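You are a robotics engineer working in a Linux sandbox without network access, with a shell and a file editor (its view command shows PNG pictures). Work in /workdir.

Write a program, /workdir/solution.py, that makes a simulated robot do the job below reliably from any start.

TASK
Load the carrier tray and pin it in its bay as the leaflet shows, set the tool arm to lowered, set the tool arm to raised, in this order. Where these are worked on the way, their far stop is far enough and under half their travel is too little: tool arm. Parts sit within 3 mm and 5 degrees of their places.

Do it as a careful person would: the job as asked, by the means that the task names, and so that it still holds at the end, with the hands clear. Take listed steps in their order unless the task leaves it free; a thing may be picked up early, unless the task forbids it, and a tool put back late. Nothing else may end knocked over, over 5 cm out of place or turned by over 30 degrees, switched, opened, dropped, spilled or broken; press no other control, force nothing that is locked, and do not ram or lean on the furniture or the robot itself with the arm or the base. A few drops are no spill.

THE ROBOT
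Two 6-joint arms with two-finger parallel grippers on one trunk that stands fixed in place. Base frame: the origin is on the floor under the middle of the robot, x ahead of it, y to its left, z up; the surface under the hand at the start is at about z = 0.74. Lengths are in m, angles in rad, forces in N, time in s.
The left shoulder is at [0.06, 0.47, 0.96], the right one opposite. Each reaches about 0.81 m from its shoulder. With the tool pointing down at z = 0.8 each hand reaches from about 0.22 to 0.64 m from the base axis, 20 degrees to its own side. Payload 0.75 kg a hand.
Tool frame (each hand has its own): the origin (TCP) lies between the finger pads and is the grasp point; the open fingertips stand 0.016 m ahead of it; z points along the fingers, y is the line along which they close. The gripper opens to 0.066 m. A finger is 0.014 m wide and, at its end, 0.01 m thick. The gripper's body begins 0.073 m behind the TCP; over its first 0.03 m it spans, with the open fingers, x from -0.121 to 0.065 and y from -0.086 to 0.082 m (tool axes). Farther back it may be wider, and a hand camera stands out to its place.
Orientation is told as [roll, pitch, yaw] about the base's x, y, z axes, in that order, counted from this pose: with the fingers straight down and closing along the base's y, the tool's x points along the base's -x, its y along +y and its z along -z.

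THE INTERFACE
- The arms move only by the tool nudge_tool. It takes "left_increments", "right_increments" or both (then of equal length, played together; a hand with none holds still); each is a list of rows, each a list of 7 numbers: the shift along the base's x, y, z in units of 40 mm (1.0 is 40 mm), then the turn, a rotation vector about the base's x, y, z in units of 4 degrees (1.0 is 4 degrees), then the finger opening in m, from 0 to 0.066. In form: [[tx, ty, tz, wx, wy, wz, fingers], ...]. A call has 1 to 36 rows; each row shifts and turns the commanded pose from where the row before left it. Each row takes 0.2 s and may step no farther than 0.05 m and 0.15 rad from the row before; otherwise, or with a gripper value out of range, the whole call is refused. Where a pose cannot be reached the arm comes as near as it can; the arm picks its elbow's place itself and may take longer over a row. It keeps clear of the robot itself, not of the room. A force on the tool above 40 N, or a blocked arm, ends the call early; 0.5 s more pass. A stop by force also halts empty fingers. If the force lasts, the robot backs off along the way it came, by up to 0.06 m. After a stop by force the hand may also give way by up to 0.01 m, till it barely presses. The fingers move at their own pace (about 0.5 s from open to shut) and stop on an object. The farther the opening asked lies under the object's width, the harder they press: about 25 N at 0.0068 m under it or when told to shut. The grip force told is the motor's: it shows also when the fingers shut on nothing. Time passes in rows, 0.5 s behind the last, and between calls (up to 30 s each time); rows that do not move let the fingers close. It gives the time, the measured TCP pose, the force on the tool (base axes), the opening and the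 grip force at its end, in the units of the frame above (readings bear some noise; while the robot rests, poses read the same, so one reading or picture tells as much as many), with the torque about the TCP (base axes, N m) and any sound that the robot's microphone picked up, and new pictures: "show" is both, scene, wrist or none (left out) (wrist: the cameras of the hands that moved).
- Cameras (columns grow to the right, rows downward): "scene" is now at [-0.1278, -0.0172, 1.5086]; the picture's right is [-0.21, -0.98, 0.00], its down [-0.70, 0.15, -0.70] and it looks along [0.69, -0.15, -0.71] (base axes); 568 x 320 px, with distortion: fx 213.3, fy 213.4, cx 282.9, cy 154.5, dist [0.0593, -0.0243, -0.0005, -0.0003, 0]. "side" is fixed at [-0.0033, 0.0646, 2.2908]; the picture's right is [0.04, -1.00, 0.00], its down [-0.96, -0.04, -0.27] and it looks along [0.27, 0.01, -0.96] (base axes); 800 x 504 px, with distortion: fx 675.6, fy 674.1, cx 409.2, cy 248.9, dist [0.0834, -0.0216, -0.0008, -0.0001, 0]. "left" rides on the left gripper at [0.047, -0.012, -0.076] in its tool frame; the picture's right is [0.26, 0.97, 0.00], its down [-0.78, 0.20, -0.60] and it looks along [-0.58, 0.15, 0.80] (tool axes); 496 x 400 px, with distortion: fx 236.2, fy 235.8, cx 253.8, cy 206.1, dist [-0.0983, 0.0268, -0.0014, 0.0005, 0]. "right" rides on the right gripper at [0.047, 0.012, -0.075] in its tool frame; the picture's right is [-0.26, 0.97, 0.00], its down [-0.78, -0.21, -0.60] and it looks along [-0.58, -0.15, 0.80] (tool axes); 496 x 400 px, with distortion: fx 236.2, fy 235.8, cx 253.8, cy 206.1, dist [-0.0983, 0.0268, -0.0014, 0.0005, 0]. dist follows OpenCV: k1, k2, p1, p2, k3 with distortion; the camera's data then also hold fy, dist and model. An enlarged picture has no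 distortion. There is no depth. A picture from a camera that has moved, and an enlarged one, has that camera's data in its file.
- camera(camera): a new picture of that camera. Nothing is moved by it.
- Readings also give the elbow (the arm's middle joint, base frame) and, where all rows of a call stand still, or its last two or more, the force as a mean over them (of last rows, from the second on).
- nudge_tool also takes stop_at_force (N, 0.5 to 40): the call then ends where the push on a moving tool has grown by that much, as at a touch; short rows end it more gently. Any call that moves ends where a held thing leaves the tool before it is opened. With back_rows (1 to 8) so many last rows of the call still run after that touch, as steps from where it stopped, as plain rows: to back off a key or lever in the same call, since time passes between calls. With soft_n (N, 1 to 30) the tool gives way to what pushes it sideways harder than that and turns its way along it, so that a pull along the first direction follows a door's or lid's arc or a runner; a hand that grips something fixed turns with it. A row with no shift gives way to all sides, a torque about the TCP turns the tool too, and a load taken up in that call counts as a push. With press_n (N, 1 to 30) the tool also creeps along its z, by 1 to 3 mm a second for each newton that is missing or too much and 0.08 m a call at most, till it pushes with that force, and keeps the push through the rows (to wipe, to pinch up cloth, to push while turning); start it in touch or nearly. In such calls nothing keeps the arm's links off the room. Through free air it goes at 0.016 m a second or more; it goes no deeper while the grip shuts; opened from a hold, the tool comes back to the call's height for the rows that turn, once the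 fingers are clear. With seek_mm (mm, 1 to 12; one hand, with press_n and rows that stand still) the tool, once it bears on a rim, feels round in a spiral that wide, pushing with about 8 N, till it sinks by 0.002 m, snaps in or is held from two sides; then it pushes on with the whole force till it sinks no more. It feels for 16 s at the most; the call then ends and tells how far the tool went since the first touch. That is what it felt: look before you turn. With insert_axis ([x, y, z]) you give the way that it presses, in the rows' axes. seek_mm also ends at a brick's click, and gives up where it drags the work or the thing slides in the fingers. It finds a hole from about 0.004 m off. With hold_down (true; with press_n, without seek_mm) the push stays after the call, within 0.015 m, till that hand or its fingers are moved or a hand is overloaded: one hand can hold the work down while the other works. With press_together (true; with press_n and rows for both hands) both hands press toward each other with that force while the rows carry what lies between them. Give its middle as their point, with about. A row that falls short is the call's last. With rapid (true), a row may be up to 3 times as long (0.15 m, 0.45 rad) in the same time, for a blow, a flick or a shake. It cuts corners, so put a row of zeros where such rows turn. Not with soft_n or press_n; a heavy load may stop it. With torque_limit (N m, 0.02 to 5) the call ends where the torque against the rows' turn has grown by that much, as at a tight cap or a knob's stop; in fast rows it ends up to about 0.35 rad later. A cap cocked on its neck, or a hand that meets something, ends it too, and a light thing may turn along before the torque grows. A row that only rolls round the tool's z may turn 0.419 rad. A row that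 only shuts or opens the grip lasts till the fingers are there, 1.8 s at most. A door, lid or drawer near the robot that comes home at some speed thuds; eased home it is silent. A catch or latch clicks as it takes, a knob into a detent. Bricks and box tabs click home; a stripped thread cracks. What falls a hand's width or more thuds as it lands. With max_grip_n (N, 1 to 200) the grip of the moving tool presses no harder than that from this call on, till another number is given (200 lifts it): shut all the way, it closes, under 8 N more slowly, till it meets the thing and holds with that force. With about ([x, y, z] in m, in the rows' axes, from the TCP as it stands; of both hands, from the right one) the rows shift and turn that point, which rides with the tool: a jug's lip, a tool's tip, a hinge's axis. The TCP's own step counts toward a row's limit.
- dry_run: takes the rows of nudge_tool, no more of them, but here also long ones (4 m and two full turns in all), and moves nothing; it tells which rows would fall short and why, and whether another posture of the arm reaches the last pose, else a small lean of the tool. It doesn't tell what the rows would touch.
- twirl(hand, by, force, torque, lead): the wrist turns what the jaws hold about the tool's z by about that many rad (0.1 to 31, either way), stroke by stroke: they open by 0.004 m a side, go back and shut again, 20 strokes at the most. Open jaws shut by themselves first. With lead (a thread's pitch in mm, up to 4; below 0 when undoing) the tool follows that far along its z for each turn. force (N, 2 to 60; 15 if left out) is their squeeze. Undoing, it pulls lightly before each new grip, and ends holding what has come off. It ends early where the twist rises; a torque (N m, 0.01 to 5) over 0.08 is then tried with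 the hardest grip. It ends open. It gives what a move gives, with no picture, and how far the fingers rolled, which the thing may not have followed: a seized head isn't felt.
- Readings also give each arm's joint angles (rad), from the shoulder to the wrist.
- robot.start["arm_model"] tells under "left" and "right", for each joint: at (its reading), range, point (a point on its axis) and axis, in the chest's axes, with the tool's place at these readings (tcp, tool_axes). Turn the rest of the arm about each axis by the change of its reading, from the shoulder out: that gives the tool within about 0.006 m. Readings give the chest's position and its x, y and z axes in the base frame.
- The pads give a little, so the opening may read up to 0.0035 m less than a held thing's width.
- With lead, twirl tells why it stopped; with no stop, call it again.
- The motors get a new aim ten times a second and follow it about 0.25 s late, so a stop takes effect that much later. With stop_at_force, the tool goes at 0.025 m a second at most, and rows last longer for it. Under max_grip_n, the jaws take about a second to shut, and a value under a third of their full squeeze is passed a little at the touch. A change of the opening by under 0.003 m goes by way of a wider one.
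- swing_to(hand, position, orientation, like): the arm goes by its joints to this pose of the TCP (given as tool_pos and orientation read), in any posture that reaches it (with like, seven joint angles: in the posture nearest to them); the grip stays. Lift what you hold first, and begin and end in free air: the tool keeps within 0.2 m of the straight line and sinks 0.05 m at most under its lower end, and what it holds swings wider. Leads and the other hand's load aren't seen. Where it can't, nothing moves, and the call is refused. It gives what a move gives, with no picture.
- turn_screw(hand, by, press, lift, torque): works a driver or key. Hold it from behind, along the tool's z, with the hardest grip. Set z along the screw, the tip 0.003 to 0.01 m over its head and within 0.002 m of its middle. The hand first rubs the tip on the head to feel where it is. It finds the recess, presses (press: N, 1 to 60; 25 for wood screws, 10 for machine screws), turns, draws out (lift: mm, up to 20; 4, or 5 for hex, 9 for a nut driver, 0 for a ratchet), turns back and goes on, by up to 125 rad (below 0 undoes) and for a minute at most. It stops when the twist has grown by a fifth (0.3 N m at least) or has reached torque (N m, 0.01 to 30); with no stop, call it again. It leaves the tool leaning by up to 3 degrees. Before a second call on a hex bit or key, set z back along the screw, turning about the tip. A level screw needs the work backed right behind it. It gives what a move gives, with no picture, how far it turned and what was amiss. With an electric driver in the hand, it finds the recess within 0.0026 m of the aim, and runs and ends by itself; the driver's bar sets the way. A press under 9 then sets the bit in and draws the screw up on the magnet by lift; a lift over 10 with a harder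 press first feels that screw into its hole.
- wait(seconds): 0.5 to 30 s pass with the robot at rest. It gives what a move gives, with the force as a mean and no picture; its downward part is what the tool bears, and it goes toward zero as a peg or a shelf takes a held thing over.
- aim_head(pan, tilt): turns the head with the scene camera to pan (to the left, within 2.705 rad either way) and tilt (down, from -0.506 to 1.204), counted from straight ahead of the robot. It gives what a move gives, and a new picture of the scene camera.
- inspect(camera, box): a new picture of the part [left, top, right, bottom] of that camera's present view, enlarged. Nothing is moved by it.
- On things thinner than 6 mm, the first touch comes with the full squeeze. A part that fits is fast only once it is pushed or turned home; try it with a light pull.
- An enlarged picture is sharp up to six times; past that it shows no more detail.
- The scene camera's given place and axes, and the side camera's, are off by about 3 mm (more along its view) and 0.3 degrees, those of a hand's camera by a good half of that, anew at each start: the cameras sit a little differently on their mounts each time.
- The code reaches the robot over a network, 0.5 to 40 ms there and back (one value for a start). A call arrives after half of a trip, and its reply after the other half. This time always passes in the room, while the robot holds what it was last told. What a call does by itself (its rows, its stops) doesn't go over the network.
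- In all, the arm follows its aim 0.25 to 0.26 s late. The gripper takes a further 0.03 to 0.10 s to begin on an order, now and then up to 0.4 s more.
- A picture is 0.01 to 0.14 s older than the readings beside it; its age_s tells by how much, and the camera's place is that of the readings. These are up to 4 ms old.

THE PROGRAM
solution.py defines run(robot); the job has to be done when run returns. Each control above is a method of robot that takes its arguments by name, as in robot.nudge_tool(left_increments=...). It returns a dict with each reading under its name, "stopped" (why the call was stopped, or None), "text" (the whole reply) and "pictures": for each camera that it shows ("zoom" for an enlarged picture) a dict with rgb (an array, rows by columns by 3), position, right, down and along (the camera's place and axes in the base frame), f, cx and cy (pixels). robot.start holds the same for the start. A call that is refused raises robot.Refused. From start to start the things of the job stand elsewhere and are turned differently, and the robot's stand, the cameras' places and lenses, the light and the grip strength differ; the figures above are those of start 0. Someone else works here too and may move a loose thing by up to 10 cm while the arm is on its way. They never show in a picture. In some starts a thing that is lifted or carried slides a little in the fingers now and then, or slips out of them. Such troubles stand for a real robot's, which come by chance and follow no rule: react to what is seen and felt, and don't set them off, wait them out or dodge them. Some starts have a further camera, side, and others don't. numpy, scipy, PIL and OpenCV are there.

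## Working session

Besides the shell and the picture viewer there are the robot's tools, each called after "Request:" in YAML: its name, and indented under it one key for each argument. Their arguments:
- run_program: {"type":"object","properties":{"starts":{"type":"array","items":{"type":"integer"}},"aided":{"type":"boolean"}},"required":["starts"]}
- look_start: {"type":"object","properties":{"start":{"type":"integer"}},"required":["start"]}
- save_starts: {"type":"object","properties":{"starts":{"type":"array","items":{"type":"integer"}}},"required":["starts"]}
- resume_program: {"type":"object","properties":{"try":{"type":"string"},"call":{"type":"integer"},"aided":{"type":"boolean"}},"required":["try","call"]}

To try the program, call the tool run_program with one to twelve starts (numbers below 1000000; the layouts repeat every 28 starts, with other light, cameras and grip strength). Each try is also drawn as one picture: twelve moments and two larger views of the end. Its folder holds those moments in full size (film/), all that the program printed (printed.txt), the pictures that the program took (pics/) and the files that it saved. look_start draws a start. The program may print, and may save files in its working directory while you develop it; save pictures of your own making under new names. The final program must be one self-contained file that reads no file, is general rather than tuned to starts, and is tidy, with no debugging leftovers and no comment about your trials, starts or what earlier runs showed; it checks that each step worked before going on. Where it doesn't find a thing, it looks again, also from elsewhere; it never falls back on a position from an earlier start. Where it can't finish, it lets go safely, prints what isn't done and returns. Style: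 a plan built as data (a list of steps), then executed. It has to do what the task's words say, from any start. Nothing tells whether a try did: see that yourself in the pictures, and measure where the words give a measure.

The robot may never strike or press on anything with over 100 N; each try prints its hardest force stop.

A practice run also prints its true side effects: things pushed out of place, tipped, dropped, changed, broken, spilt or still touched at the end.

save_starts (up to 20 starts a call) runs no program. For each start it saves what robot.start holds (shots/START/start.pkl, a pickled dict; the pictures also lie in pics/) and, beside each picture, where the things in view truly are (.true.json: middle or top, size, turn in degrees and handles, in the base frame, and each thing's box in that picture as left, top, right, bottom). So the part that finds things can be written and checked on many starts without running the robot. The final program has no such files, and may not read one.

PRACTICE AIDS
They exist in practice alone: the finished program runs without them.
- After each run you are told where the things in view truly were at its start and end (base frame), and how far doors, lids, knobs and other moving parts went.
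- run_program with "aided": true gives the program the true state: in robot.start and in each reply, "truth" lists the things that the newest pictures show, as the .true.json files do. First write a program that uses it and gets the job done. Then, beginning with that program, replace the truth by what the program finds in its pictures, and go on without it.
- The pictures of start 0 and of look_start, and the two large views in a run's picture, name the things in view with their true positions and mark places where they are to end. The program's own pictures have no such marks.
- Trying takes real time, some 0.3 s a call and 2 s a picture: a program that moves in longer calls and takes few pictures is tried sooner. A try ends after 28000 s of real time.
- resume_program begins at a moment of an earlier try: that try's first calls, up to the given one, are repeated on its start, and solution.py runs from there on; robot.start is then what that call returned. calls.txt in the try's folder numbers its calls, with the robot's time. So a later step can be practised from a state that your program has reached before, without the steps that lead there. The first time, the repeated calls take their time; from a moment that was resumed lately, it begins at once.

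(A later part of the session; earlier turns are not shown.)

View /workdir/pics/m.png

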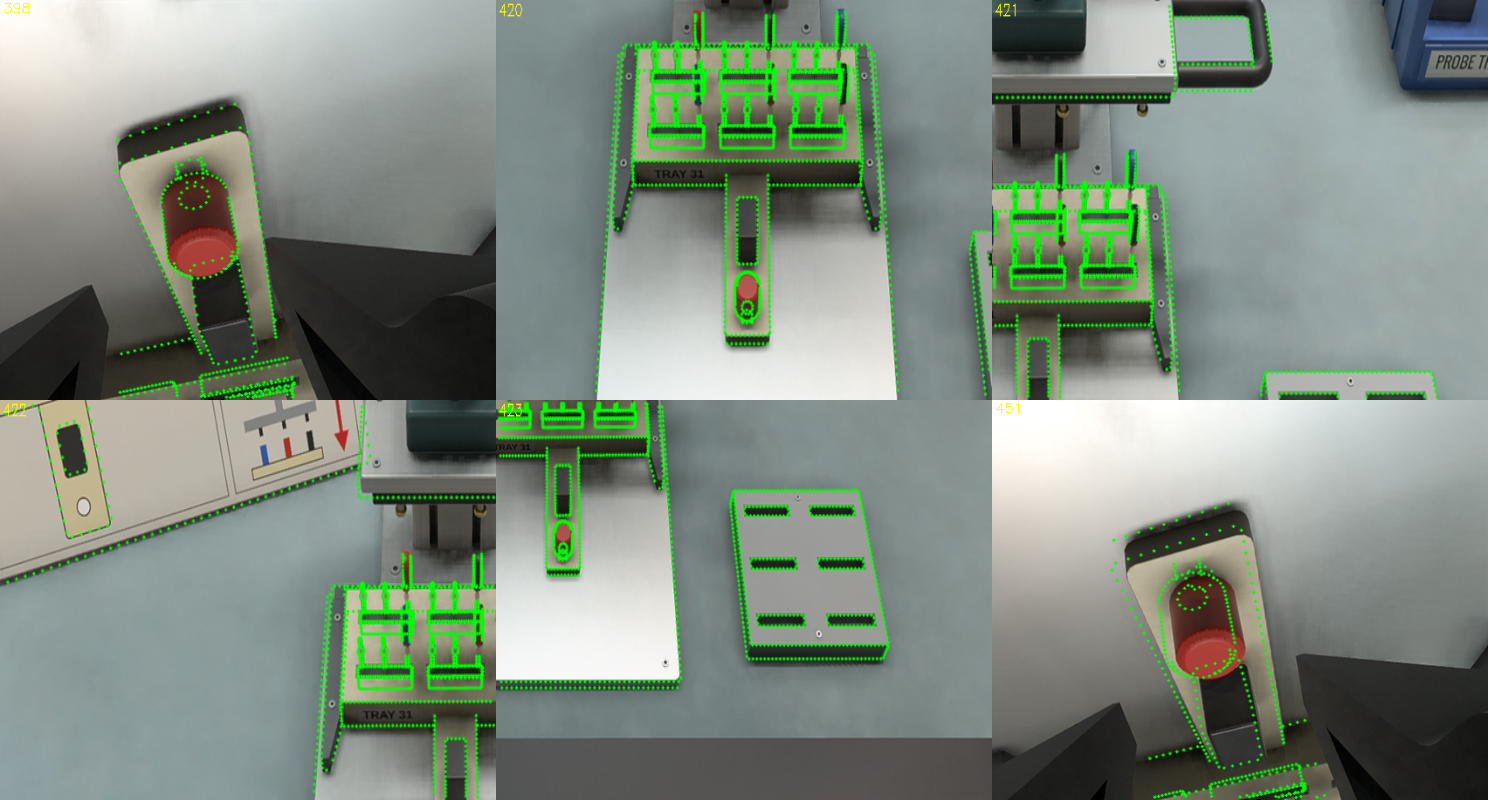

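```bash
cd /workdir; cat src/b_shapes.py; grep -n "parts" runs/023_start8/dev.txt | tail -5 | cut -c 250-400
```

```text
# ---------------------------------------------------------------- shapes of the things

DARK, RED, BLUE, CREAM, BRIGHT, ANY = range(6)      # how the inside of an outline differs from its outside
NONE = np.zeros(3)
DIRECTIONS = np.vstack([np.eye(3), -np.eye(3), unit(corners((-1, -1, -1), (1, 1, 1)))])


class Solid:
    """A convex body that hides what lies behind it."""

    def __init__(self, points, planes=None):
        self.points = np.asarray(points, float)
        self.planes = np.unique(ConvexHull(self.points).equations.round(6), axis=0) if planes is None else planes

    def at(self, frame):
        normals = self.planes[:, :3] @ frame[:3, :3].T
        return Solid(carry(frame, self.points), np.c_[normals, self.planes[:, 3] - normals @ frame[:3, 3]])


def hidden(solids, points, eye):
    """Which of the points an eye can't see for the solids."""
    if not solids:
        return np.zeros(len(points), bool)
    planes = np.vstack([solid.planes for solid in solids])
    firsts = np.cumsum([0] + [len(solid.planes) for solid in solids[:-1]])
    start, end = points @ planes[:, :3].T + planes[:, 3], planes[:, :3] @ eye + planes[:, 3]
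    share = start / np.where(start == end, 1e-12, start - end)
    enter = np.maximum.reduceat(np.where(start > end, share, 0), firsts, 1)
    leave = np.minimum.reduceat(np.where(start <= end, share, 1), firsts, 1)
    return (np.maximum(enter, 0) < np.minimum(leave, 1)).any(1)


class Shape:
    """Points along the edges by which a thing is seen. It is built in mm and gives its outline in m."""

    def __init__(self, middle, spacing):
        self.middle, self.spacing = np.array(middle) * MM, spacing
        self.table, self.solids = np.zeros((0, 18)), []

    def edge(self, a, b, kind, out=NONE, faces=(NONE, NONE), shown=0, radius=0.0):
        """An edge that is seen where just so many of its two faces are shown to the eye."""
        a, b = np.array(a, float), np.array(b, float)
        count = max(1, round(np.linalg.norm(b - a) / self.spacing))
        rows = [np.r_[(a + share * (b - a)) * MM, unit(b - a), out, faces[0], faces[1], shown, radius * MM, kind]
                for share in (np.arange(count) + 0.5) / count]
        self.table = np.vstack([self.table] + rows)

    def rim(self, path, kind, face=EZ):
        """A line on a face, with the inside on the left of the path."""
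        for a, b in zip(np.array(path, float), np.array(path[1:], float)):
            self.edge(a, b, kind, unit(np.cross(b - a, face)), (face, NONE), 1)

    def tube(self, path, radius, kind):
        for (a, b), side in itertools.product(zip(path, path[1:]), (1, -1)):
            self.edge(a, b, kind, radius=side * radius)

    def ball(self, centre, radius, kind):
        for way in DIRECTIONS[[2, 6, 8, 10, 12]]:
            self.tube([centre - 0.1 * way, centre + 0.1 * way], radius, kind)

    def prism(self, loop, low, high, kind, crease=None, upright=True, inset=0.3, foot=None):
        """A body between two heights, over a convex anticlockwise loop."""
        loop = np.array(loop, float)
        ring = [np.c_[loop, np.full(len(loop), z)] for z in (low, high)]
        sides = unit(np.cross(np.roll(ring[0], -1, 0) - ring[0], EZ))
        for k, side in enumerate(sides):
            after = (k + 1) % len(loop)
            self.edge(ring[0][k], ring[0][after], foot or kind, unit(side - EZ), (side, -EZ), 1)
            self.edge(ring[1][k], ring[1][after], kind, unit(side + EZ), (side, EZ), 1)
            if crease is not None:
                self.edge(ring[1][k], ring[1][after], crease, unit(side - EZ), (side, EZ), 2)
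            if upright:
                self.edge(ring[0][k], ring[1][k], kind, unit(side + sides[k - 1]), (side, sides[k - 1]), 1)
        body = np.vstack(ring)
        self.hide(body - inset * np.sign(body - body.mean(0)))

    def hide(self, points):
        self.solids.append(Solid(np.asarray(points) * MM))

    def outline(self, eye):
        """The edge points that an eye sees, with each one's direction, outward direction and kind."""
        points, along, out, first, second = self.table[:, :15].reshape(-1, 5, 3).transpose(1, 0, 2)
        shown, radius, kind = self.table[:, 15:].T
        sight = unit(eye - points)
        across = np.cross(along, sight)
        keep = ((first * sight).sum(1) > 0).astype(int) + ((second * sight).sum(1) > 0) == shown
        keep &= np.linalg.norm(across, axis=1) > 0.2
        across = unit(across) * radius[:, None]
        points, out = points + across, out + unit(across)
        keep[keep] = ~hidden(self.solids, points[keep], eye)
        return points[keep], along[keep], out[keep], kind[keep].astype(int)


def oblong(x0, x1, y0, y1):
    return [(x0, y0), (x1, y0), (x1, y1), (x0, y1)]


def circle(radius, x=0.0, y=0.0, count=20):
    return [(x + radius * np.cos(a), y + radius * np.sin(a)) for a in np.arange(count) * 2 * np.pi / count]


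def closed(loop, z):
    return [(x, y, z) for x, y in list(loop) + [loop[0]]]


def coil_shape(colour, spacing, bar=(23, 3.95, 11.7), post=(19.6, 1.2, 41.1), bead=(30.4, 2.55), ring=(52.7, 5.7, 3.25, 5.5)):
    """A coil stands on its bar, which lies along x, with the ring over the +x end."""
    shape, fine = Shape((8, 0, 30), spacing), spacing < 3
    shape.prism(oblong(-bar[0], bar[0], -bar[1], bar[1]), 0, bar[2], DARK, ANY if fine else None)
    for x in (-post[0], 0, post[0]):
        shape.tube([(x, 0, bar[2] + 3), (x, 0, 26)], post[1], ANY)
    for x in (-post[0], 0):
        shape.tube([(x, 0, 35), (x, 0, post[2])], post[1], ANY)
        if fine:
            shape.ball((x, 0, bead[0]), bead[1], ANY)
            shape.rim(closed(circle(post[1], x, count=6), post[2]), ANY)
    height, bend, wire, straight = ring
    arc = [(bend * np.cos(a), bend * np.sin(a) + straight) for a in np.linspace(0, np.pi, 9)]
    loop = arc + [(-y, -z) for y, z in arc]
    path = np.array([(post[0], y, height + z) for y, z in loop + loop[:1]])
    shape.tube(path, wire, colour)
    for a, b in ((0, 3), (3, 5), (5, 8), (8, 9), (9, 12), (12, 14), (14, 17), (17, 18)):
        shape.hide((path[[a, b], None] + (wire - 0.5) * DIRECTIONS).reshape(-1, 3))
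    return shape


def pin_shape(spacing):
    """The pin stands on its tip."""
    shaft, head, crown = 3.9, 9.9, 8.3          # radii
    neck, shoulder, top = 19.5, 39.2, 41.0      # heights
    shape = Shape((0, 0, 26), spacing)
    shape.tube([(0, 0, 3), (0, 0, neck - 1)], shaft, ANY)
    shape.tube([(0, 0, neck + 1), (0, 0, shoulder - 1)], head, RED)
    shape.prism(circle(head), neck + 0.3, shoulder, RED, upright=False)
    shape.prism(circle(crown, count=14), shoulder - 3, top, RED, upright=False)
    shape.hide([(x, y, z) for z in (0.5, neck + 3) for x, y in circle(shaft - 0.5, count=8)])
    shape.hide([(x, y, z) for radius, z in ((head - 0.3, shoulder), (crown - 0.3, top - 0.2)) for x, y in circle(radius)])
    return shape


POCKETS = [(x, y) for y in (22.1, -22.1) for x in (-60.9, 0, 60.9)]     # far row first, from the left


def tray_shape(spacing):
    """The tray's origin is under the middle of its body; the tongue points along -y."""
    shape = Shape((0, -20, 15), spacing)
    shape.prism(oblong(-98.3, 98.3, -46.2, 46.2), 1, 24, CREAM, BRIGHT, inset=1.5, foot=ANY)
    shape.prism(oblong(-18, 18, -160, -44), 1, 9.7, CREAM, BRIGHT, upright=False, foot=ANY)
    shape.prism(oblong(-8.3, 8.3, -111.4, -82.6), 9.7, 35, DARK)
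    shape.rim(closed(circle(4.5, 0, -141.6, 12), 9.7), DARK)
    for x, y in POCKETS:
        shape.rim(closed(oblong(x - 24, x + 24, y - 4.55, y + 4.55), 22.85), DARK)
    return shape


def bay_shape(spacing, plate=(119.0, -248.0, 62.0, 10.0), guide=(99.5, 113.0, 47.0, -50.0, -80.0, 106.5, 23.0), hole=(142.0, 4.6)):
    """The bay's origin is on the bench under the middle of the tray's body when home; its axes are the tray's."""
    shape = Shape((0, -90, 10), spacing)
    shape.prism(oblong(-plate[0], plate[0], plate[1], plate[2]), 0, plate[3], ANY, BRIGHT, upright=False)
    shape.rim(closed(circle(hole[1], 0, -hole[0], 10), plate[3]), DARK)
    inner, outer, back, bend, front, flare, top = guide
    loop = [(flare, front), (outer, front), (outer, back + 10), (inner, back + 10), (inner, bend)]
    shape.prism(loop, plate[3], top, DARK)
    shape.prism([(-x, y) for x, y in loop[::-1]], plate[3], top, DARK)
    shape.prism(oblong(-inner - 2, inner + 2, back, back + 10), plate[3], top, DARK)
    return shape


def head_shape(spacing, plate=(-72.0, 102.0, 36.0, 191.0, 202.5), handle=(169.5, 28.6, 198.0, 6.8)):
    """The tool arm's head with its handle, in the bay's axes, when raised."""
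    shape = Shape((60, 0, 198), spacing)
    shape.prism(oblong(plate[0], plate[1], -plate[2], plate[2]), plate[3], plate[4], ANY)
    reach, half, z, radius = handle
    shape.tube([(reach, 8 - half, z), (reach, half - 8, z)], radius, DARK)
    for y in (-half, half):
        shape.tube([(plate[1] + 4, y, z), (reach - 8, y, z)], radius, DARK)
    return shape


def leaflet_shape(spacing, card=(210.0, 306.0), body=(-185.6, 54.6, 107.2, 228.0), tongue=(-88.8, -46.5, 15.6), knob=(-77.8, -57.5, 56.8, 89.5)):
    """The printed face of the leaflet, from the middle of its lower edge."""
    shape = Shape((-40, 150, 0), spacing)
    shape.rim(closed(oblong(-card[0], card[0], 0, card[1]), 0), ANY)
    shape.rim(closed(oblong(*body), 0), CREAM)
    shape.rim(closed(oblong(*tongue, body[2]), 0)[:3], CREAM)
    shape.rim(closed(oblong(*tongue, body[2]), 0)[3:], CREAM)
    shape.rim(closed(oblong(*knob), 0), DARK)
    return shape


def rack_shape(spacing, body=(70.0, 67.8, 20.0), slot=(24.1, 4.4), pitch=(36.0, 48.0)):
    """The empty rack beside the bay, from under its middle."""
    shape = Shape((0, 0, 20), spacing)
    shape.prism(oblong(-body[0], body[0], -body[1], body[1]), 0, body[2], ANY, BRIGHT)
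    for x, y in itertools.product((-pitch[0], pitch[0]), (-pitch[1], 0, pitch[1])):
        shape.rim(closed(oblong(x - slot[0], x + slot[0], y - slot[1], y + slot[1]), body[2]), DARK)
    return shape
481, -11, 792], 0), ('pin', 0.87, 'c', [253, -439, 764], 1)]
481, -10, 792], 0), ('pin', 0.87, 'cs', [360, -2, 770], 1)]
481, -10, 792], 0), ('pin', 0.76, 'cs', [361, -2, 767], 0)]
80, -10, 792], 0), ('pin', 0.76, 'c', [361, -2, 768], 1)]
80, -10, 792], 0), ('pin', 0.76, 'c', [361, -2, 768], 1)]
```

```bash
cd /workdir; cat src/d_arm.py
```

```text
# ---------------------------------------------------------------- the arms

SHOULDER = np.array([0.06, 0.47, 0.96])
UPPER_ARM, CROOK, FOREARM, HAND = 0.30594, 0.1962, 0.3, 0.1997
LOWEST = np.array([-2.0, -1.5, 0.55, -2.97, 0.25, -2.97])       # joint ranges, short of stops and singular postures
HIGHEST = np.array([2.0, 1.15, 3.0, 2.97, 2.12, 2.97])
LEVERS = np.array([0.6, 0.6, 0.4, 0.25, 0.25, 0.13])            # how far each joint moves the hand, m per rad
POINTING_DOWN = np.diag([-1.0, 1.0, -1.0])
WIDE, SHUT = 0.066, 0.0008      # the fingers' widest gap, and the gap under which they hold nothing
GRIP_TOLERANCE = 0.0045         # between a thing's width and the fingers' gap
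JOINT_SLOP = 0.0007


def links(side, joints):
    """The forearm's frame at the wrist and the tool's frame, for any number of postures. side is 1 on the left."""
    waist, shoulder, elbow, twist, pitch, roll = np.moveaxis(joints, -1, 0)
    base = pose(SHOULDER * (1, side, 1)) @ spin(EZ, -side * waist)
    wrist = base @ spin(EY, shoulder + CROOK) @ shift(z=UPPER_ARM) @ spin(EY, elbow - CROOK) @ shift(z=FOREARM)
    return wrist, wrist @ spin(EZ, -side * twist) @ spin(EY, pitch) @ spin(EZ, -side * roll) @ shift(z=HAND)


def postures(side, tools):
    """The joint angles for tool frames, with the elbow up; NaN where the wrist is out of reach."""
    x, y, z = np.moveaxis(tools[..., :3, 3] - HAND * tools[..., :3, 2] - SHOULDER * (1, side, 1), -1, 0)
    out, waist = np.hypot(x, y), np.arctan2(y, x)
    cosine = (UPPER_ARM ** 2 + out ** 2 + z ** 2 - FOREARM ** 2) / (2 * UPPER_ARM * np.hypot(out, z))
    upper = np.arctan2(out, z) - np.arccos(cosine.clip(-1, 1))
    fore = np.arctan2(out - UPPER_ARM * np.sin(upper), z - UPPER_ARM * np.cos(upper)) % (2 * np.pi)
    rest = spin(EY, -fore) @ spin(EZ, -waist) @ tools
    joints = np.stack([-side * waist, upper - CROOK, fore - upper + CROOK,
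                       -side * np.arctan2(rest[..., 1, 2], rest[..., 0, 2]), np.arccos(rest[..., 2, 2].clip(-1, 1)),
                       -side * np.arctan2(rest[..., 2, 1], -rest[..., 2, 0])], -1)
    return np.where(cosine[..., None] < 1, joints, np.nan)


@cache
def hand_balls(side):
    """Balls (x, y, z, radius) that cover the shut hand, in the tool's frame, and how far each moves with the opening."""
    finger = [(2, 11.5, 4.5), (4, 2, 5.5), (7, -8, 6.5), (9, -20, 8.5), (12, -33, 11), (14, -48, 13)]
    fingers = [(a * x, b * radius, z, radius) for x, z, radius in finger for a in (1, -1) for b in (1, -1)]
    rail = [(x, y, -85, 16) for x in (-5, 5) for y in (-50, -25, 0, 25, 50)] + [(*at, 9) for at in corners((-11, -68, -80), (11, 68, -90))]
    cameras = [(52, -14 * side, -81, 14), (32, -10 * side, -85, 9), (-33, 0, -93, 13), (-55, 0, -124, 20), (-86, 0, -119, 24)]
    cameras += [(x, y, z, 9) for x, z in ((-103, -104), (-109, -116)) for y in (-14, 14)]
    wrist = [(-12, 0, -115, 32), (0, 0, -152, 35), (0, 0, -178, 35), (0, 0, -204, 37)]
    balls = np.array(fingers + rail + cameras + wrist) * MM
    return balls, np.sign(balls[:, 1]) / 2 * (np.arange(len(balls)) < len(fingers))


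FOREARM_BALLS = np.array([(0, 0, -40, 40), (0, 0, -75, 40), *((0, 0, -back, 45) for back in (120, 170, 220, 280))]) * MM


class Arm:
    """One arm. Its frames are true ones: they allow for the errors of its readings as far as these are known."""

    def __init__(self, robot, name):
        self.robot, self.name, self.side = robot, name, 1 if name == "left" else -1
        self.errors = np.zeros(15)          # of the joint readings, of the shoulder's place and of the camera's mount
        self.margin = 0.04                  # how far the hand may be from where it is reckoned to be
        self.sag, self.drag = np.zeros(6), np.zeros(6)      # learnt additions to the way each joint trails its aim
        self.aim, self.opening = None, WIDE
        self.load = self.grasp = self.hold = None       # the thing in the fingers, how it was taken, its pose in the tool's frame
        self.read(robot.start)
        self.lens = robot.start["pictures"][name]
        self.mount = inverse(links(self.side, self.joints)[1]) @ frame_of(self.lens)
        self.parked = postures(self.side, pose((0.22, 0.62 * self.side, 1.12), POINTING_DOWN))

    def read(self, reply):
        joints = np.delete(reply[f"{self.name}_joint angles"], 2)
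        places = links(self.side, joints + 1e-4 * np.vstack([np.zeros(6), np.eye(6)]))[1][:, :3, 3]
        self.joints = joints + np.linalg.pinv((places[1:] - places[0]).T / 1e-4) @ (reply[f"{self.name}_tool_pos"] - places[0])
        self.gap, self.force = reply[f"{self.name}_finger_gap"], np.array(reply[f"{self.name}_wrist_force"])

    def frames(self, joints, errors=None):
        errors = self.errors if errors is None else errors
        return [pose(errors[6:9]) @ frame for frame in links(self.side, joints + errors[:6])]

    def camera(self, joints, errors):
        return self.frames(joints, errors)[1] @ self.mount @ motion(errors[9:])

    @property
    def tool(self):
        return self.frames(self.joints)[1]

    @property
    def grip_axes(self):
        return level_axes(self.tool[:3, 1])

    @property
    def gripping(self):
        return self.gap > SHUT and abs(self.gap - self.grasp.width) < GRIP_TOLERANCE

    def solve(self, tools):
        joints = postures(self.side, pose(-self.errors[6:9]) @ tools) - self.errors[:6]
        return np.where(((joints > LOWEST - 0.05) & (joints < HIGHEST + 0.05)).all(-1, keepdims=True), joints, np.nan)

    def balls(self, joints, opening, extra=()):
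        """The centres and radii of the balls that cover forearm, hand and any extra ones fixed to the tool."""
        (hand, spread), extra = hand_balls(self.side), np.reshape(extra, (-1, 4))
        (wrist, tool), opened = self.frames(joints), hand[:, :3] + np.multiply.outer(opening, np.outer(spread, EY))
        centres = [local @ np.swapaxes(frame[..., :3, :3], -1, -2) + frame[..., None, :3, 3]
                   for local, frame in ((FOREARM_BALLS[:, :3], wrist), (opened, tool), (extra[:, :3], tool))]
        return np.concatenate(centres, -2), np.r_[FOREARM_BALLS[:, 3], hand[:, 3], extra[:, 3]] + self.margin

    def look(self, points=None):
        """A picture of the hand's camera, enlarged round these points if there are any."""
        half = max(self.gap / MM / 2 - 0.5, 0)
        finger = np.array([(a * x, half + y, z) for x, thick, z in ((7, 11, 17), (30, 23, -50), (30, 23, -73))
                           for a in (1, -1) for y in (0, thick)]) * MM
        fingers = [Solid(finger * (1, side, 1)).at(self.tool) for side in (1, -1)]
        camera = self.camera(self.joints, self.errors)
        if points is None:
            return View(self.robot.camera(camera=self.name)["pictures"][self.name], camera, fingers)
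        picture = self.robot.inspect(camera=self.name, box=View(self.lens, camera).box_round(points, 160))["pictures"]["zoom"]
        aside = inverse(self.camera(self.joints, np.zeros(15))) @ frame_of(picture)
        return View(picture, camera @ pose(rotation=aside[:3, :3]), fingers)

    def lag(self, joints, sense):
        """How far a joint's aim has to lie from it against weight and friction, while it moves in this sense."""
        out = np.sin(joints[1] + CROOK)
        sag = np.array([0, -0.0134 - 0.017 * out, -0.007, 0, 0.002, 0]) + self.sag
        drag = np.array([0.0025, 0.0145 + 0.009 * out, 0.01, 0.0035, 0.004, 0.004]) + self.drag
        return sag + sense * drag.clip(0.0005, 0.04)

    def swing(self, joints):
        """Goes by the joints to a posture. After that the commanded pose is known."""
        joints = joints + self.lag(joints, 0)
        aim = links(self.side, joints)[1]
        orientation = Rotation.from_matrix(aim[:3, :3] @ POINTING_DOWN).as_euler("xyz")
        self.aim = None
        self.heed(self.robot.swing_to(hand=self.name, position=aim[:3, 3].tolist(), orientation=orientation.tolist(),
                                      like=np.insert(joints, 2, 0).tolist()))
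        self.aim = aim

    def heed(self, reply):
        self.read(reply)
        if reply["stopped"]:
            self.aim = None
            raise Trouble(f"the {self.name} arm was stopped: {reply['stopped']}")

    def send(self, rows):
        for first in range(0, len(rows), 36):
            self.heed(self.robot.nudge_tool(**{f"{self.name}_increments": rows[first:first + 36]}))

    def follow(self, path, learn=True):
        """Runs through postures, one a row, with each joint aimed ahead by its lag, and learns from the miss."""
        if np.isnan(path).any():
            raise Trouble(f"the {self.name} arm can't reach there")
        if self.aim is None:
            self.swing(self.joints)
        rows, trailing, aims = [], self.joints, []
        for joints in path:
            trailing = trailing.clip(joints - JOINT_SLOP, joints + JOINT_SLOP)
            sense = (joints - trailing) / JOINT_SLOP
            aims.append(joints + self.lag(joints, sense))
        aims = [self.aim, *links(self.side, np.array(aims))[1]]
        for before, after in zip(aims, aims[1:]):
            move, twist = after[:3, 3] - before[:3, 3], turn_of(after @ inverse(before))
            parts = int(max(np.linalg.norm(move) / 0.049, np.linalg.norm(twist) / 0.147)) + 1
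            rows += [[*(move / 0.04 / parts).tolist(), *(twist / (4 * DEG) / parts).tolist(), self.opening]] * parts
        self.aim = None
        self.send(rows + [[0] * 6 + [self.opening]])
        self.aim = aims[-1]
        miss = learn * (path[-1] - self.joints).clip(-0.03, 0.03)
        self.sag, self.drag = self.sag + 0.35 * miss, self.drag + 0.2 * sense * miss

    def line(self, stops, pace):
        """The postures along straight lines from the tool's present pose through these, so far apart."""
        path, start = [], self.tool
        for stop in stops:
            distance, angle = apart(start, stop)
            count = int((distance + 0.1 * angle) / pace) + 1
            path += [between(start, stop, (k + 1) / count) for k in range(count)]
            start = stop
        path = self.solve(np.array(path))
        if not np.abs(np.diff(np.vstack([self.joints, path]), axis=0)).max() < 1:
            raise Trouble(f"the {self.name} arm can't go straight there")
        return path

    def go(self, *stops, pace=0.008, learn=True):
        """Goes straight through tool poses."""
        self.follow(self.line(stops, pace), learn)

    def approach(self, goal, way, points, within):
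        """Comes to a pose along a short way, with every joint moving steadily in one sense so that friction
        holds it back alike each time, till these points of the tool lie within so much of their places."""
        start, end = self.line([pose(-way) @ goal], 1)[-1], self.line([goal], 1)[-1]
        start = start - np.where(end > start, 0.003, -0.003)
        for _ in range(3):
            misses = carry(self.tool, points) - carry(goal, points)
            misses -= 0.6 * np.outer(misses @ unit(way), unit(way))
            if np.linalg.norm(misses, axis=1).max() > within:
                count = int(np.linalg.norm((start - self.joints) * LEVERS) / 0.006) + 2
                self.follow(np.vstack([np.linspace(self.joints, start, count)[1:], np.linspace(start, end, 4)]))

    def relax(self):
        """Aims the joints at where they are, so that the hand neither presses nor springs on when it opens."""
        self.follow(self.joints[None], learn=False)

    def grip(self, *openings):
        self.opening = openings[-1]
        self.send([[0] * 6 + [opening] for opening in openings + openings[-1:]])

    def release(self, opening):
        """Eases the squeeze before the fingers part, lest they flick a light thing over."""
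        eased = max(self.gap - 0.001, 0.0032)
        self.grip(*[eased] * 3, *[min(eased + 0.004, WIDE)] * 3, opening, opening)


class Head:
    """The scene camera."""

    def __init__(self, robot):
        self.robot, self.errors = robot, np.zeros(6)
        self.told = self.overview = None

    def camera(self, told, errors):
        return pose(told[:3, 3] + errors[:3], turn(errors[3:]) @ told[:3, :3])

    def view(self, picture):
        self.told = frame_of(picture)
        return View(picture, self.camera(self.told, self.errors))

    def aim(self, pan):
        self.overview = self.view(self.robot.aim_head(pan=pan, tilt=0.9)["pictures"]["scene"])

    def look(self, points):
        return self.view(self.robot.inspect(camera="scene", box=self.overview.box_round(points, 96))["pictures"]["zoom"])
```

```bash
cd /workdir; cat src/e_room.py
```

```text
# ---------------------------------------------------------------- the things, and room to move among them

BENCH = 0.74
BENCH_FRONT = -0.3                              # along the bay's y
PLATE = 0.010                                   # the bay's plate over the bench
TRAY_TOP, TONGUE, SEAT, PIN_SEAT = 0.024, 0.010, 0.012, -0.009      # heights over the tray's foot
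BITE = 0.016                                    # from the tool's origin to its fingertips
STAND_OFF = 0.055                               # a grasp is looked at from this far back


def blocks(*spans):
    """Boxes from rows of (x0, x1, y0, y1, z0, z1) in mm, each as a frame and half its sizes."""
    return [(pose(span.mean(1)), (span[:, 1] - span[:, 0]) / 2) for span in np.reshape(spans, (-1, 3, 2)) * MM]


def placed(frame, boxes):
    return [(frame @ centre, half) for centre, half in boxes]


def solids_of(boxes):
    return [Solid(corners(-half, half)).at(centre) for centre, half in boxes]


def clearance(boxes, centres, radii):
    """The least distance between the boxes and each set of balls."""
    frames, halves = np.array([inverse(centre) for centre, _ in boxes], np.float32), np.array([half for _, half in boxes], np.float32)
    flat, beyond = centres.reshape(-1, 3).astype(np.float32), 0
    for axis in range(3):
        beyond = beyond + np.maximum(np.abs(flat @ frames[:, axis, :3].T + frames[:, axis, 3]) - halves[:, axis], 0) ** 2
    return (np.sqrt(beyond.min(1)).reshape(centres.shape[:-1]) - radii).min(-1)


@dataclass(eq=False)
class Grasp:
    frame: np.ndarray       # the tool's pose in the thing's frame
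    width: float            # the thing's width between the fingers
    opening: float
    cost: float
    fine: bool = False      # whether it is fit for putting the thing in its final place
    swivels: bool = False   # whether the thing may turn in the fingers about its upright
    retreat: np.ndarray = None      # the way off the thing, in its frame; straight back along the fingers if not given

    def back(self, share=1.0):
        """The tool's pose in the thing's frame, so far along the way off it."""
        return pose(share * (-STAND_OFF * self.frame[:3, 2] if self.retreat is None else self.retreat)) @ self.frame


def grasp_at(centre, closing, tilt, bite):
    """Fingertips so far past a point, closing along this heading; a positive tilt leans the hand to its camera's side."""
    return (pose(np.array(centre) * MM) @ spin(EZ, (closing - 90) * DEG) @ pose(rotation=POINTING_DOWN)
            @ spin(EY, -tilt * DEG) @ shift(z=bite * MM - BITE))


def both_ways(*angles):
    return sorted({sign * angle for angle in angles for sign in (1, -1)})


def coil_grasps():
    """By the ring's faces or edges, by the bar's ends or sides, and by the end post. Tilts past 75 degrees serve a lying coil."""
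    for closing, tilt, bite in itertools.product((0, 180), both_ways(0, 15, 30, 45, 55, 65, 75, 85, 105), (9, 4, 1, -2)):
        if bite > 0 or abs(tilt) > 60:
            cost = min(abs(tilt - 10), 60) / 30 + (9 - bite) / 4 + (tilt < 0) + 3 * (bite < 0)
            yield Grasp(grasp_at((19.6, 0, 53.5), closing, tilt, bite), 0.0065, 0.022, cost, bite == 9 and 0 <= tilt <= 30)
    for closing, tilt in itertools.product((90, 270), both_ways(0, 15, 30, 45, 55, 65)):
        yield Grasp(grasp_at((19.6, 0, 53.5), closing, tilt, 7), 0.017, 0.034, 1.5 + abs(tilt - 10) / 30)
    for closing, tilt in itertools.product((0, 180), both_ways(20, 30, 40, 50, 60, 85, 100)):
        yield Grasp(grasp_at((0, 0, 6), closing, tilt, 1 if abs(tilt) > 60 else -1), 0.046, 0.06, 3.5)
    for side, end, tilt in itertools.product((1, -1), (1, -1), (30, 40, 50, 60)):
        if end < 0 or tilt > 30:
            yield Grasp(grasp_at((13 * end, 0, 7), 180 - 90 * side, -side * end * tilt, 0), 0.0076, 0.022, 3.0)
    for closing, tilt, height in itertools.product(range(0, 360, 15), both_ways(45, 50, 55, 62), (22, 31)):
        frame = grasp_at((-19.6, 0, height), closing, tilt, 5)
        if frame[0, 2] > -0.25:
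            yield Grasp(frame, 0.003, 0.018, 6.0, swivels=True)


def pin_grasps():
    """By the head of a standing pin, and by the head or the shaft of a lying one."""
    for closing, tilt in itertools.product(range(0, 360, 30), both_ways(0, 15, 30, 45)):
        yield Grasp(grasp_at((0, 0, 31), closing, tilt, 8), 0.02, 0.036, abs(tilt - 25) / 25, tilt >= 15)
    for closing, tilt in itertools.product((0, 180), both_ways(45, 55, 70, 90, 110)):
        yield Grasp(grasp_at((0, 0, 30), closing, tilt, 4), 0.02, 0.036, 1.5, tilt in (45, 55))
        yield Grasp(grasp_at((0, 0, 34), closing, tilt, 3), 0.02, 0.029, 3.0, tilt in (45, 55))
        if abs(tilt) > 60:
            yield Grasp(grasp_at((0, 0, 9), closing, tilt, 4), 0.0078, 0.02, 5.0)


def knob_grasps():
    for closing, tilt in itertools.product((90, 270), both_ways(0, 10, 20, 30, 40)):
        yield Grasp(grasp_at((0, -97, 23), closing, tilt, 9), 0.0295, 0.046, abs(tilt) / 20, True)


def sliding_grasps():
    """Grasps of the knob that can be left without rising into the tool arm's head."""
    for grasp, side in itertools.product(knob_grasps(), (1, -1)):
        if side * grasp.frame[0, 2] < 0.01:
            yield replace(grasp, retreat=np.array([0.04 * side, 0, 0.01]))
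    for closing, tilt in itertools.product((0, 180), (0, -10, -20, -30)):
        yield Grasp(grasp_at((0, -97, 25), closing, tilt, 7), 0.0175, 0.036, 0.5, True, retreat=np.array([0, -0.04, 0.02]))


def handle_grasps():
    for (centre, along), tilt, yaw, flip in itertools.product((((169.5, 0, 198), 90), ((140, -28.6, 198), 0)),
                                                              range(-90, 91, 15), (0, 20, -20, 40, -40), (0, np.pi)):
        frame = grasp_at(centre, along + 90, 0, 16) @ spin(EX, tilt * DEG) @ spin(EY, yaw * DEG) @ spin(EZ, flip)
        yield Grasp(frame @ shift(z=0.002), 0.0136, 0.036, abs(yaw) / 25 + (90 - abs(tilt)) / 90, True)


@dataclass(eq=False)
class Kind:
    name: str
    shape: Shape            # for measuring
    sketch: Shape           # fewer points, for searching
    boxes: list             # what it fills
    balls: list = ()        # (x, y, z, radius) in mm: what it fills while it is carried
    grasps: list = ()
    marks: list = ()        # points that tell whether it is in its place; the first lies in its most striking part
    rests: list = ()        # the ways in which it can stand or lie on a level surface, each in all its headings
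    colour: int = ANY       # of that part


def resting(mark, height, angle, step=6):
    """A thing that is tipped by an angle and raised by a height, in all headings round one of its points."""
    rest = shift(z=height * MM) @ spin(EX, angle * DEG)
    return spin(EZ, np.arange(0, 360, step) * DEG) @ pose(carry(rest, mark) * (-1, -1, 0)) @ rest


COIL_BALLS = [(x, 0, z, 7) for x in (-18, -6, 6, 18) for z in (7, 20, 35)] + [(19.6, 0, 56, 11)]
COIL_MARKS = np.array([(19.6, 0, 52.5), (-23, 0, 0), (23, 0, 0)]) * MM
RING = np.array([(19.6, y, z) for y in (-5.5, 5.5) for z in (47.5, 52.5, 57.5)] + [(19.6, y, 62) for y in (-3.9, 0, 3.9)]) * MM
COILS = {colour: Kind(f"{name} coil", coil_shape(colour, 2), coil_shape(colour, 5),
                      blocks((16, 23, -9, 9, 38, 67), (-23, 23, -4, 4, 0, 41)), COIL_BALLS, list(coil_grasps()), COIL_MARKS,
                      [resting(COIL_MARKS[0], *way) for way in ((0, 0), (3.8, 85), (3.8, -85))], colour)
         for colour, name in ((RED, "red"), (DARK, "black"), (BLUE, "blue"))}
PIN_MARKS = np.array([(0, 0, 31), (0, 0, 0)]) * MM
PIN = Kind("pin", pin_shape(1.5), pin_shape(3), blocks((-10, 10, -10, 10, 19, 41), (-4, 4, -4, 4, 0, 19)),
           [(0, 0, 5, 5), (0, 0, 24, 12), (0, 0, 34, 12)], list(pin_grasps()), PIN_MARKS,
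           [resting(PIN_MARKS[0], 0, 0, 360), resting(PIN_MARKS[0], 10, 90)], RED)
TRAY = Kind("tray", tray_shape(3.5), tray_shape(14),
            blocks((-9, 9, -112, -82, 10, 36), (-98, 98, -46, 46, 0, 24), (-18, 18, -160, -46, 0, 10)),
            [(x, y, 12, 12) for x in np.linspace(-88, 88, 9) for y in (-36, -12, 12, 36)]
            + [(x, y, 9, 9) for x in (-10, 10) for y in range(-152, -50, 20)], list(knob_grasps()),
            np.array([(0, -141.6, 0), (-98, 46, 0), (98, 46, 0)]) * MM)
HEAD = Kind("tool arm", head_shape(4), head_shape(10),
            blocks((102, 177, -36, 36, 191, 205), (-72, 102, -36, 36, 191, 203), (-65, 99, -33, 33, 184, 191), (-37, 37, -26, 26, 203, 229),
                   *((x + 15, x + 24, y - 4.5, y + 4.5, 164, 184) for x, y in POCKETS)),
            grasps=list(handle_grasps()))
BAY = Kind("bay", bay_shape(5), bay_shape(14),
           blocks((-119, 119, -248, 62, 0, 10), (-113, -99, -62, 58, 10, 23), (99, 113, -62, 58, 10, 23), (-113, 113, 47, 58, 10, 23),
                  (-113, -104, -80, -62, 10, 23), (104, 113, -80, -62, 10, 23), (-68, 68, 62, 160, 0, 18), (-207, -158, -233, -200, 0, 16)))
TOWER = blocks((-40, 40, 85, 130, 0, 370), (-46, 46, -40, 130, 298, 370), (-72, -46, -36, 36, 298, 370), (-22, 32, -22, 30, 203, 495))
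RACK = Kind("rack", rack_shape(4), rack_shape(12), blocks((-70, 70, -68, 68, 0, 21)))
LEAFLET = Kind("leaflet", leaflet_shape(8), leaflet_shape(20), blocks((-212, 212, -3, 308, -70, 3)))
SURROUNDINGS = blocks((-75, 1500, -1500, 1500, 500, 740), (-300, 165, -600, 600, 500, 840), (-300, 60, -300, 300, 840, 1700),
                      (-30, 150, 380, 560, 840, 1010), (-30, 150, -560, -380, 840, 1010))
UNSURVEYED = blocks((0, 900, -900, 900, 740, 820))
BACK_OF_BENCH = blocks((-900, 900, 260, 900, 0, 700), (345, 900, 150, 260, 0, 135))


@dataclass(eq=False)
class Thing:
    kind: Kind
    frame: np.ndarray
    score: float = 1.0
    checked: bool = False       # whether a hand's camera has seen it
    snug: bool = False          # whether it sits in one of the tray's sockets

    @property
    def boxes(self):
        return placed(self.frame, self.kind.boxes)

    @property
    def corners(self):
        return np.vstack([carry(centre, corners(-half, half)) for centre, half in self.boxes])

    @property
    def mark(self):
        return carry(self.frame, self.kind.marks[0])

    @property
    def upright(self):
        return lean(self.frame) < 0.3

    @property
    def doubtful(self):
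        return not self.checked and (self.score < 0.72 or not self.upright)

    def off(self, frame):
        """How far it lies from this pose."""
        return np.linalg.norm(carry(self.frame, self.kind.marks) - carry(frame, self.kind.marks), axis=1).max()

    @property
    def middle(self):
        return carry(self.frame, self.kind.shape.middle)


def carried(balls, frame):
    balls = np.array(balls, float) * MM
    return np.c_[carry(frame, balls[:, :3]), balls[:, 3]]


def strain(joints):
    """How awkward postures are; infinite for those out of range."""
    room = np.minimum(joints - LOWEST, HIGHEST - joints)
    costs = (np.maximum(1 - room / (0.3, 0.2, 0.4, 0.2, 0.35, 0.2), 0) ** 2).sum(-1) + 0.15 * np.abs(joints[..., 3])
    return np.where((room > 0).all(-1), costs, np.inf)


def efforts(arms, frames, grasps, lift, boxes=None):
    """What it costs each arm to take or leave a thing at each pose by each grasp; infinite where it can't be done."""
    tools = np.asarray(frames)[:, None, None] @ np.array([[grasp.back(share) for share in (0, 0.5, 1, 0)] for grasp in grasps])
    tools[:, :, -1, 2, 3] += lift
    table = []
    for arm in arms:
        joints = arm.solve(tools)
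        costs = np.where(np.ptp(joints, axis=-2).max(-1) < 0.9, strain(joints).max(-1), np.inf)
        able = np.isfinite(costs)
        if boxes and able.any():
            openings = np.array([[grasp.opening] for grasp in grasps])[np.nonzero(able)[1]]
            gaps = clearance(boxes, *arm.balls(joints[able], openings)).min(-1)
            costs[able] += np.where(gaps > 0.0012, np.maximum(0.012 - gaps, 0) / 0.005, np.inf)
        table.append(costs + [grasp.cost / 2 for grasp in grasps])
    return np.array(table)


class Router:
    """Finds ways through the air for an arm with what it carries."""

    def __init__(self, arm, boxes, opening, extra=()):
        self.arm, self.boxes, self.opening, self.extra = arm, boxes, opening, extra

    def gaps(self, path):
        return clearance(self.boxes, *self.arm.balls(np.asarray(path), self.opening, self.extra))

    def cost(self, path, least):
        """A way's length, plus a charge for passing low or near things; infinite if it comes nearer than the least."""
        steps = np.linalg.norm(np.diff(path, axis=0) * LEVERS, axis=1)
        if not steps.max() < 0.05:
            return np.inf
        centres, radii = self.arm.balls(path, self.opening, self.extra)
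        gaps, height = clearance(self.boxes, centres, radii), (centres[..., 2] - radii).min(-1) - BENCH
        charge = 30 * np.maximum(1 - gaps / 0.03, 0) ** 2 + 4 * np.clip((0.095 - height) / 0.02, 0, 1)
        return np.inf if gaps.min() < least else steps @ (1 + charge[1:])

    def retreats(self, joints):
        tool = self.arm.frames(joints)[1]
        moves = [(0, 0, 0.04), (0, 0, 0.09), (0, 0, 0.16), (-0.07, 0, 0.015), (-0.08, 0, 0.08), (-0.16, 0, 0.08), (0, 0.08, 0.03),
                 (0, -0.08, 0.03), (-0.1, 0.12 * self.arm.side, 0.14), -0.06 * tool[:3, 2], -0.13 * tool[:3, 2]]
        return [joints] + [other for other in self.arm.solve(pose(np.array(moves)) @ tool) if np.abs(other - joints).max() < 1.2]

    def by_joints(self, start, goal):
        """The cheapest way of a few legs, each straight in the joints, or None."""
        def length(a, b):
            return np.linalg.norm((b - a) * LEVERS)

        def leg(a, b):
            return np.linspace(a, b, int(length(a, b) / 0.007) + 2)

        def leg_cost(a, b):
            key = a.tobytes() + b.tobytes()
            if key not in known:
                known[key] = self.cost(leg(a, b), least)
            return known[key]

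        if np.isnan([start, goal]).any():
            return None
        known, least = {}, min(0.004, self.gaps([start, goal]).min() - 0.001)
        hub = postures(self.arm.side, pose((0.27, 0.26 * self.arm.side, 0.98), POINTING_DOWN))
        hub[5] = (start[5] + goal[5]) / 2
        ways = [[start, a, *middle, b, goal] for a in self.retreats(start) for b in self.retreats(goal) for middle in ([], [hub])]
        bounds = [leg_cost(*way[:2]) + sum(map(length, way[1:-2], way[2:-1])) + leg_cost(*way[-2:]) for way in ways]
        best, lowest = None, np.inf
        for k in np.argsort(bounds)[:80]:
            if bounds[k] + 0.1 < lowest:
                cost = sum(map(leg_cost, ways[k], ways[k][1:]))
                best, lowest = (ways[k], cost) if cost < lowest else (best, lowest)
        return best and np.vstack([leg(a, b) for a, b in zip(best, best[1:])])

    def level(self, start, goal, hold):
        """The cheapest way that keeps the load level and at one height between two of its poses, or None."""
        def way(middle, angle, share):
            stops = np.array([(*start[:2, 3], 0), (*middle, share * angle), (*goal[:2, 3], angle)])
            steps = np.vstack([np.linspace(a, b, int(np.linalg.norm((b - a) * (1, 1, 0.2)) / 0.006) + 2) for a, b in zip(stops, stops[1:])])
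            frames = pose(np.c_[steps[:, :2], np.full(len(steps), goal[2, 3])]) @ spin(EZ, heading(start) + steps[:, 2])
            return self.arm.solve(frames @ inverse(hold))

        short = heading(inverse(start) @ goal)
        middles = [start[:2, 3], goal[:2, 3], *((start[:2, 3] + goal[:2, 3]) / 2 + grid((-0.12, 0.13), (-0.12, 0.13), 0.08)[:, :2])]
        ways = [way(*choice) for choice in itertools.product(middles, (short, short - np.copysign(2 * np.pi, short)), (0, 0.5, 1))]
        costs = [self.cost(path, 0.003) if np.isfinite(strain(path)).all() else np.inf for path in ways]
        return ways[np.argmin(costs)] if np.isfinite(min(costs)) else None

    def paced(self, path, fastest):
        """Picks a posture for each row, closer together near things and near the ends."""
        run = np.r_[0, np.linalg.norm(np.diff(path, axis=0) * LEVERS, axis=1).cumsum()]
        pace = np.minimum(0.008 + 0.5 * self.gaps(path).clip(0), 0.008 + 0.5 * np.minimum(run, run[-1] - run)).clip(0, fastest)
        rows = np.r_[0, (np.diff(run) / pace[1:]).cumsum()]
        marks = np.linspace(0, rows[-1], int(rows[-1]) + 2)[1:]
        return np.array([np.interp(marks, rows, column) for column in path.T]).T
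```

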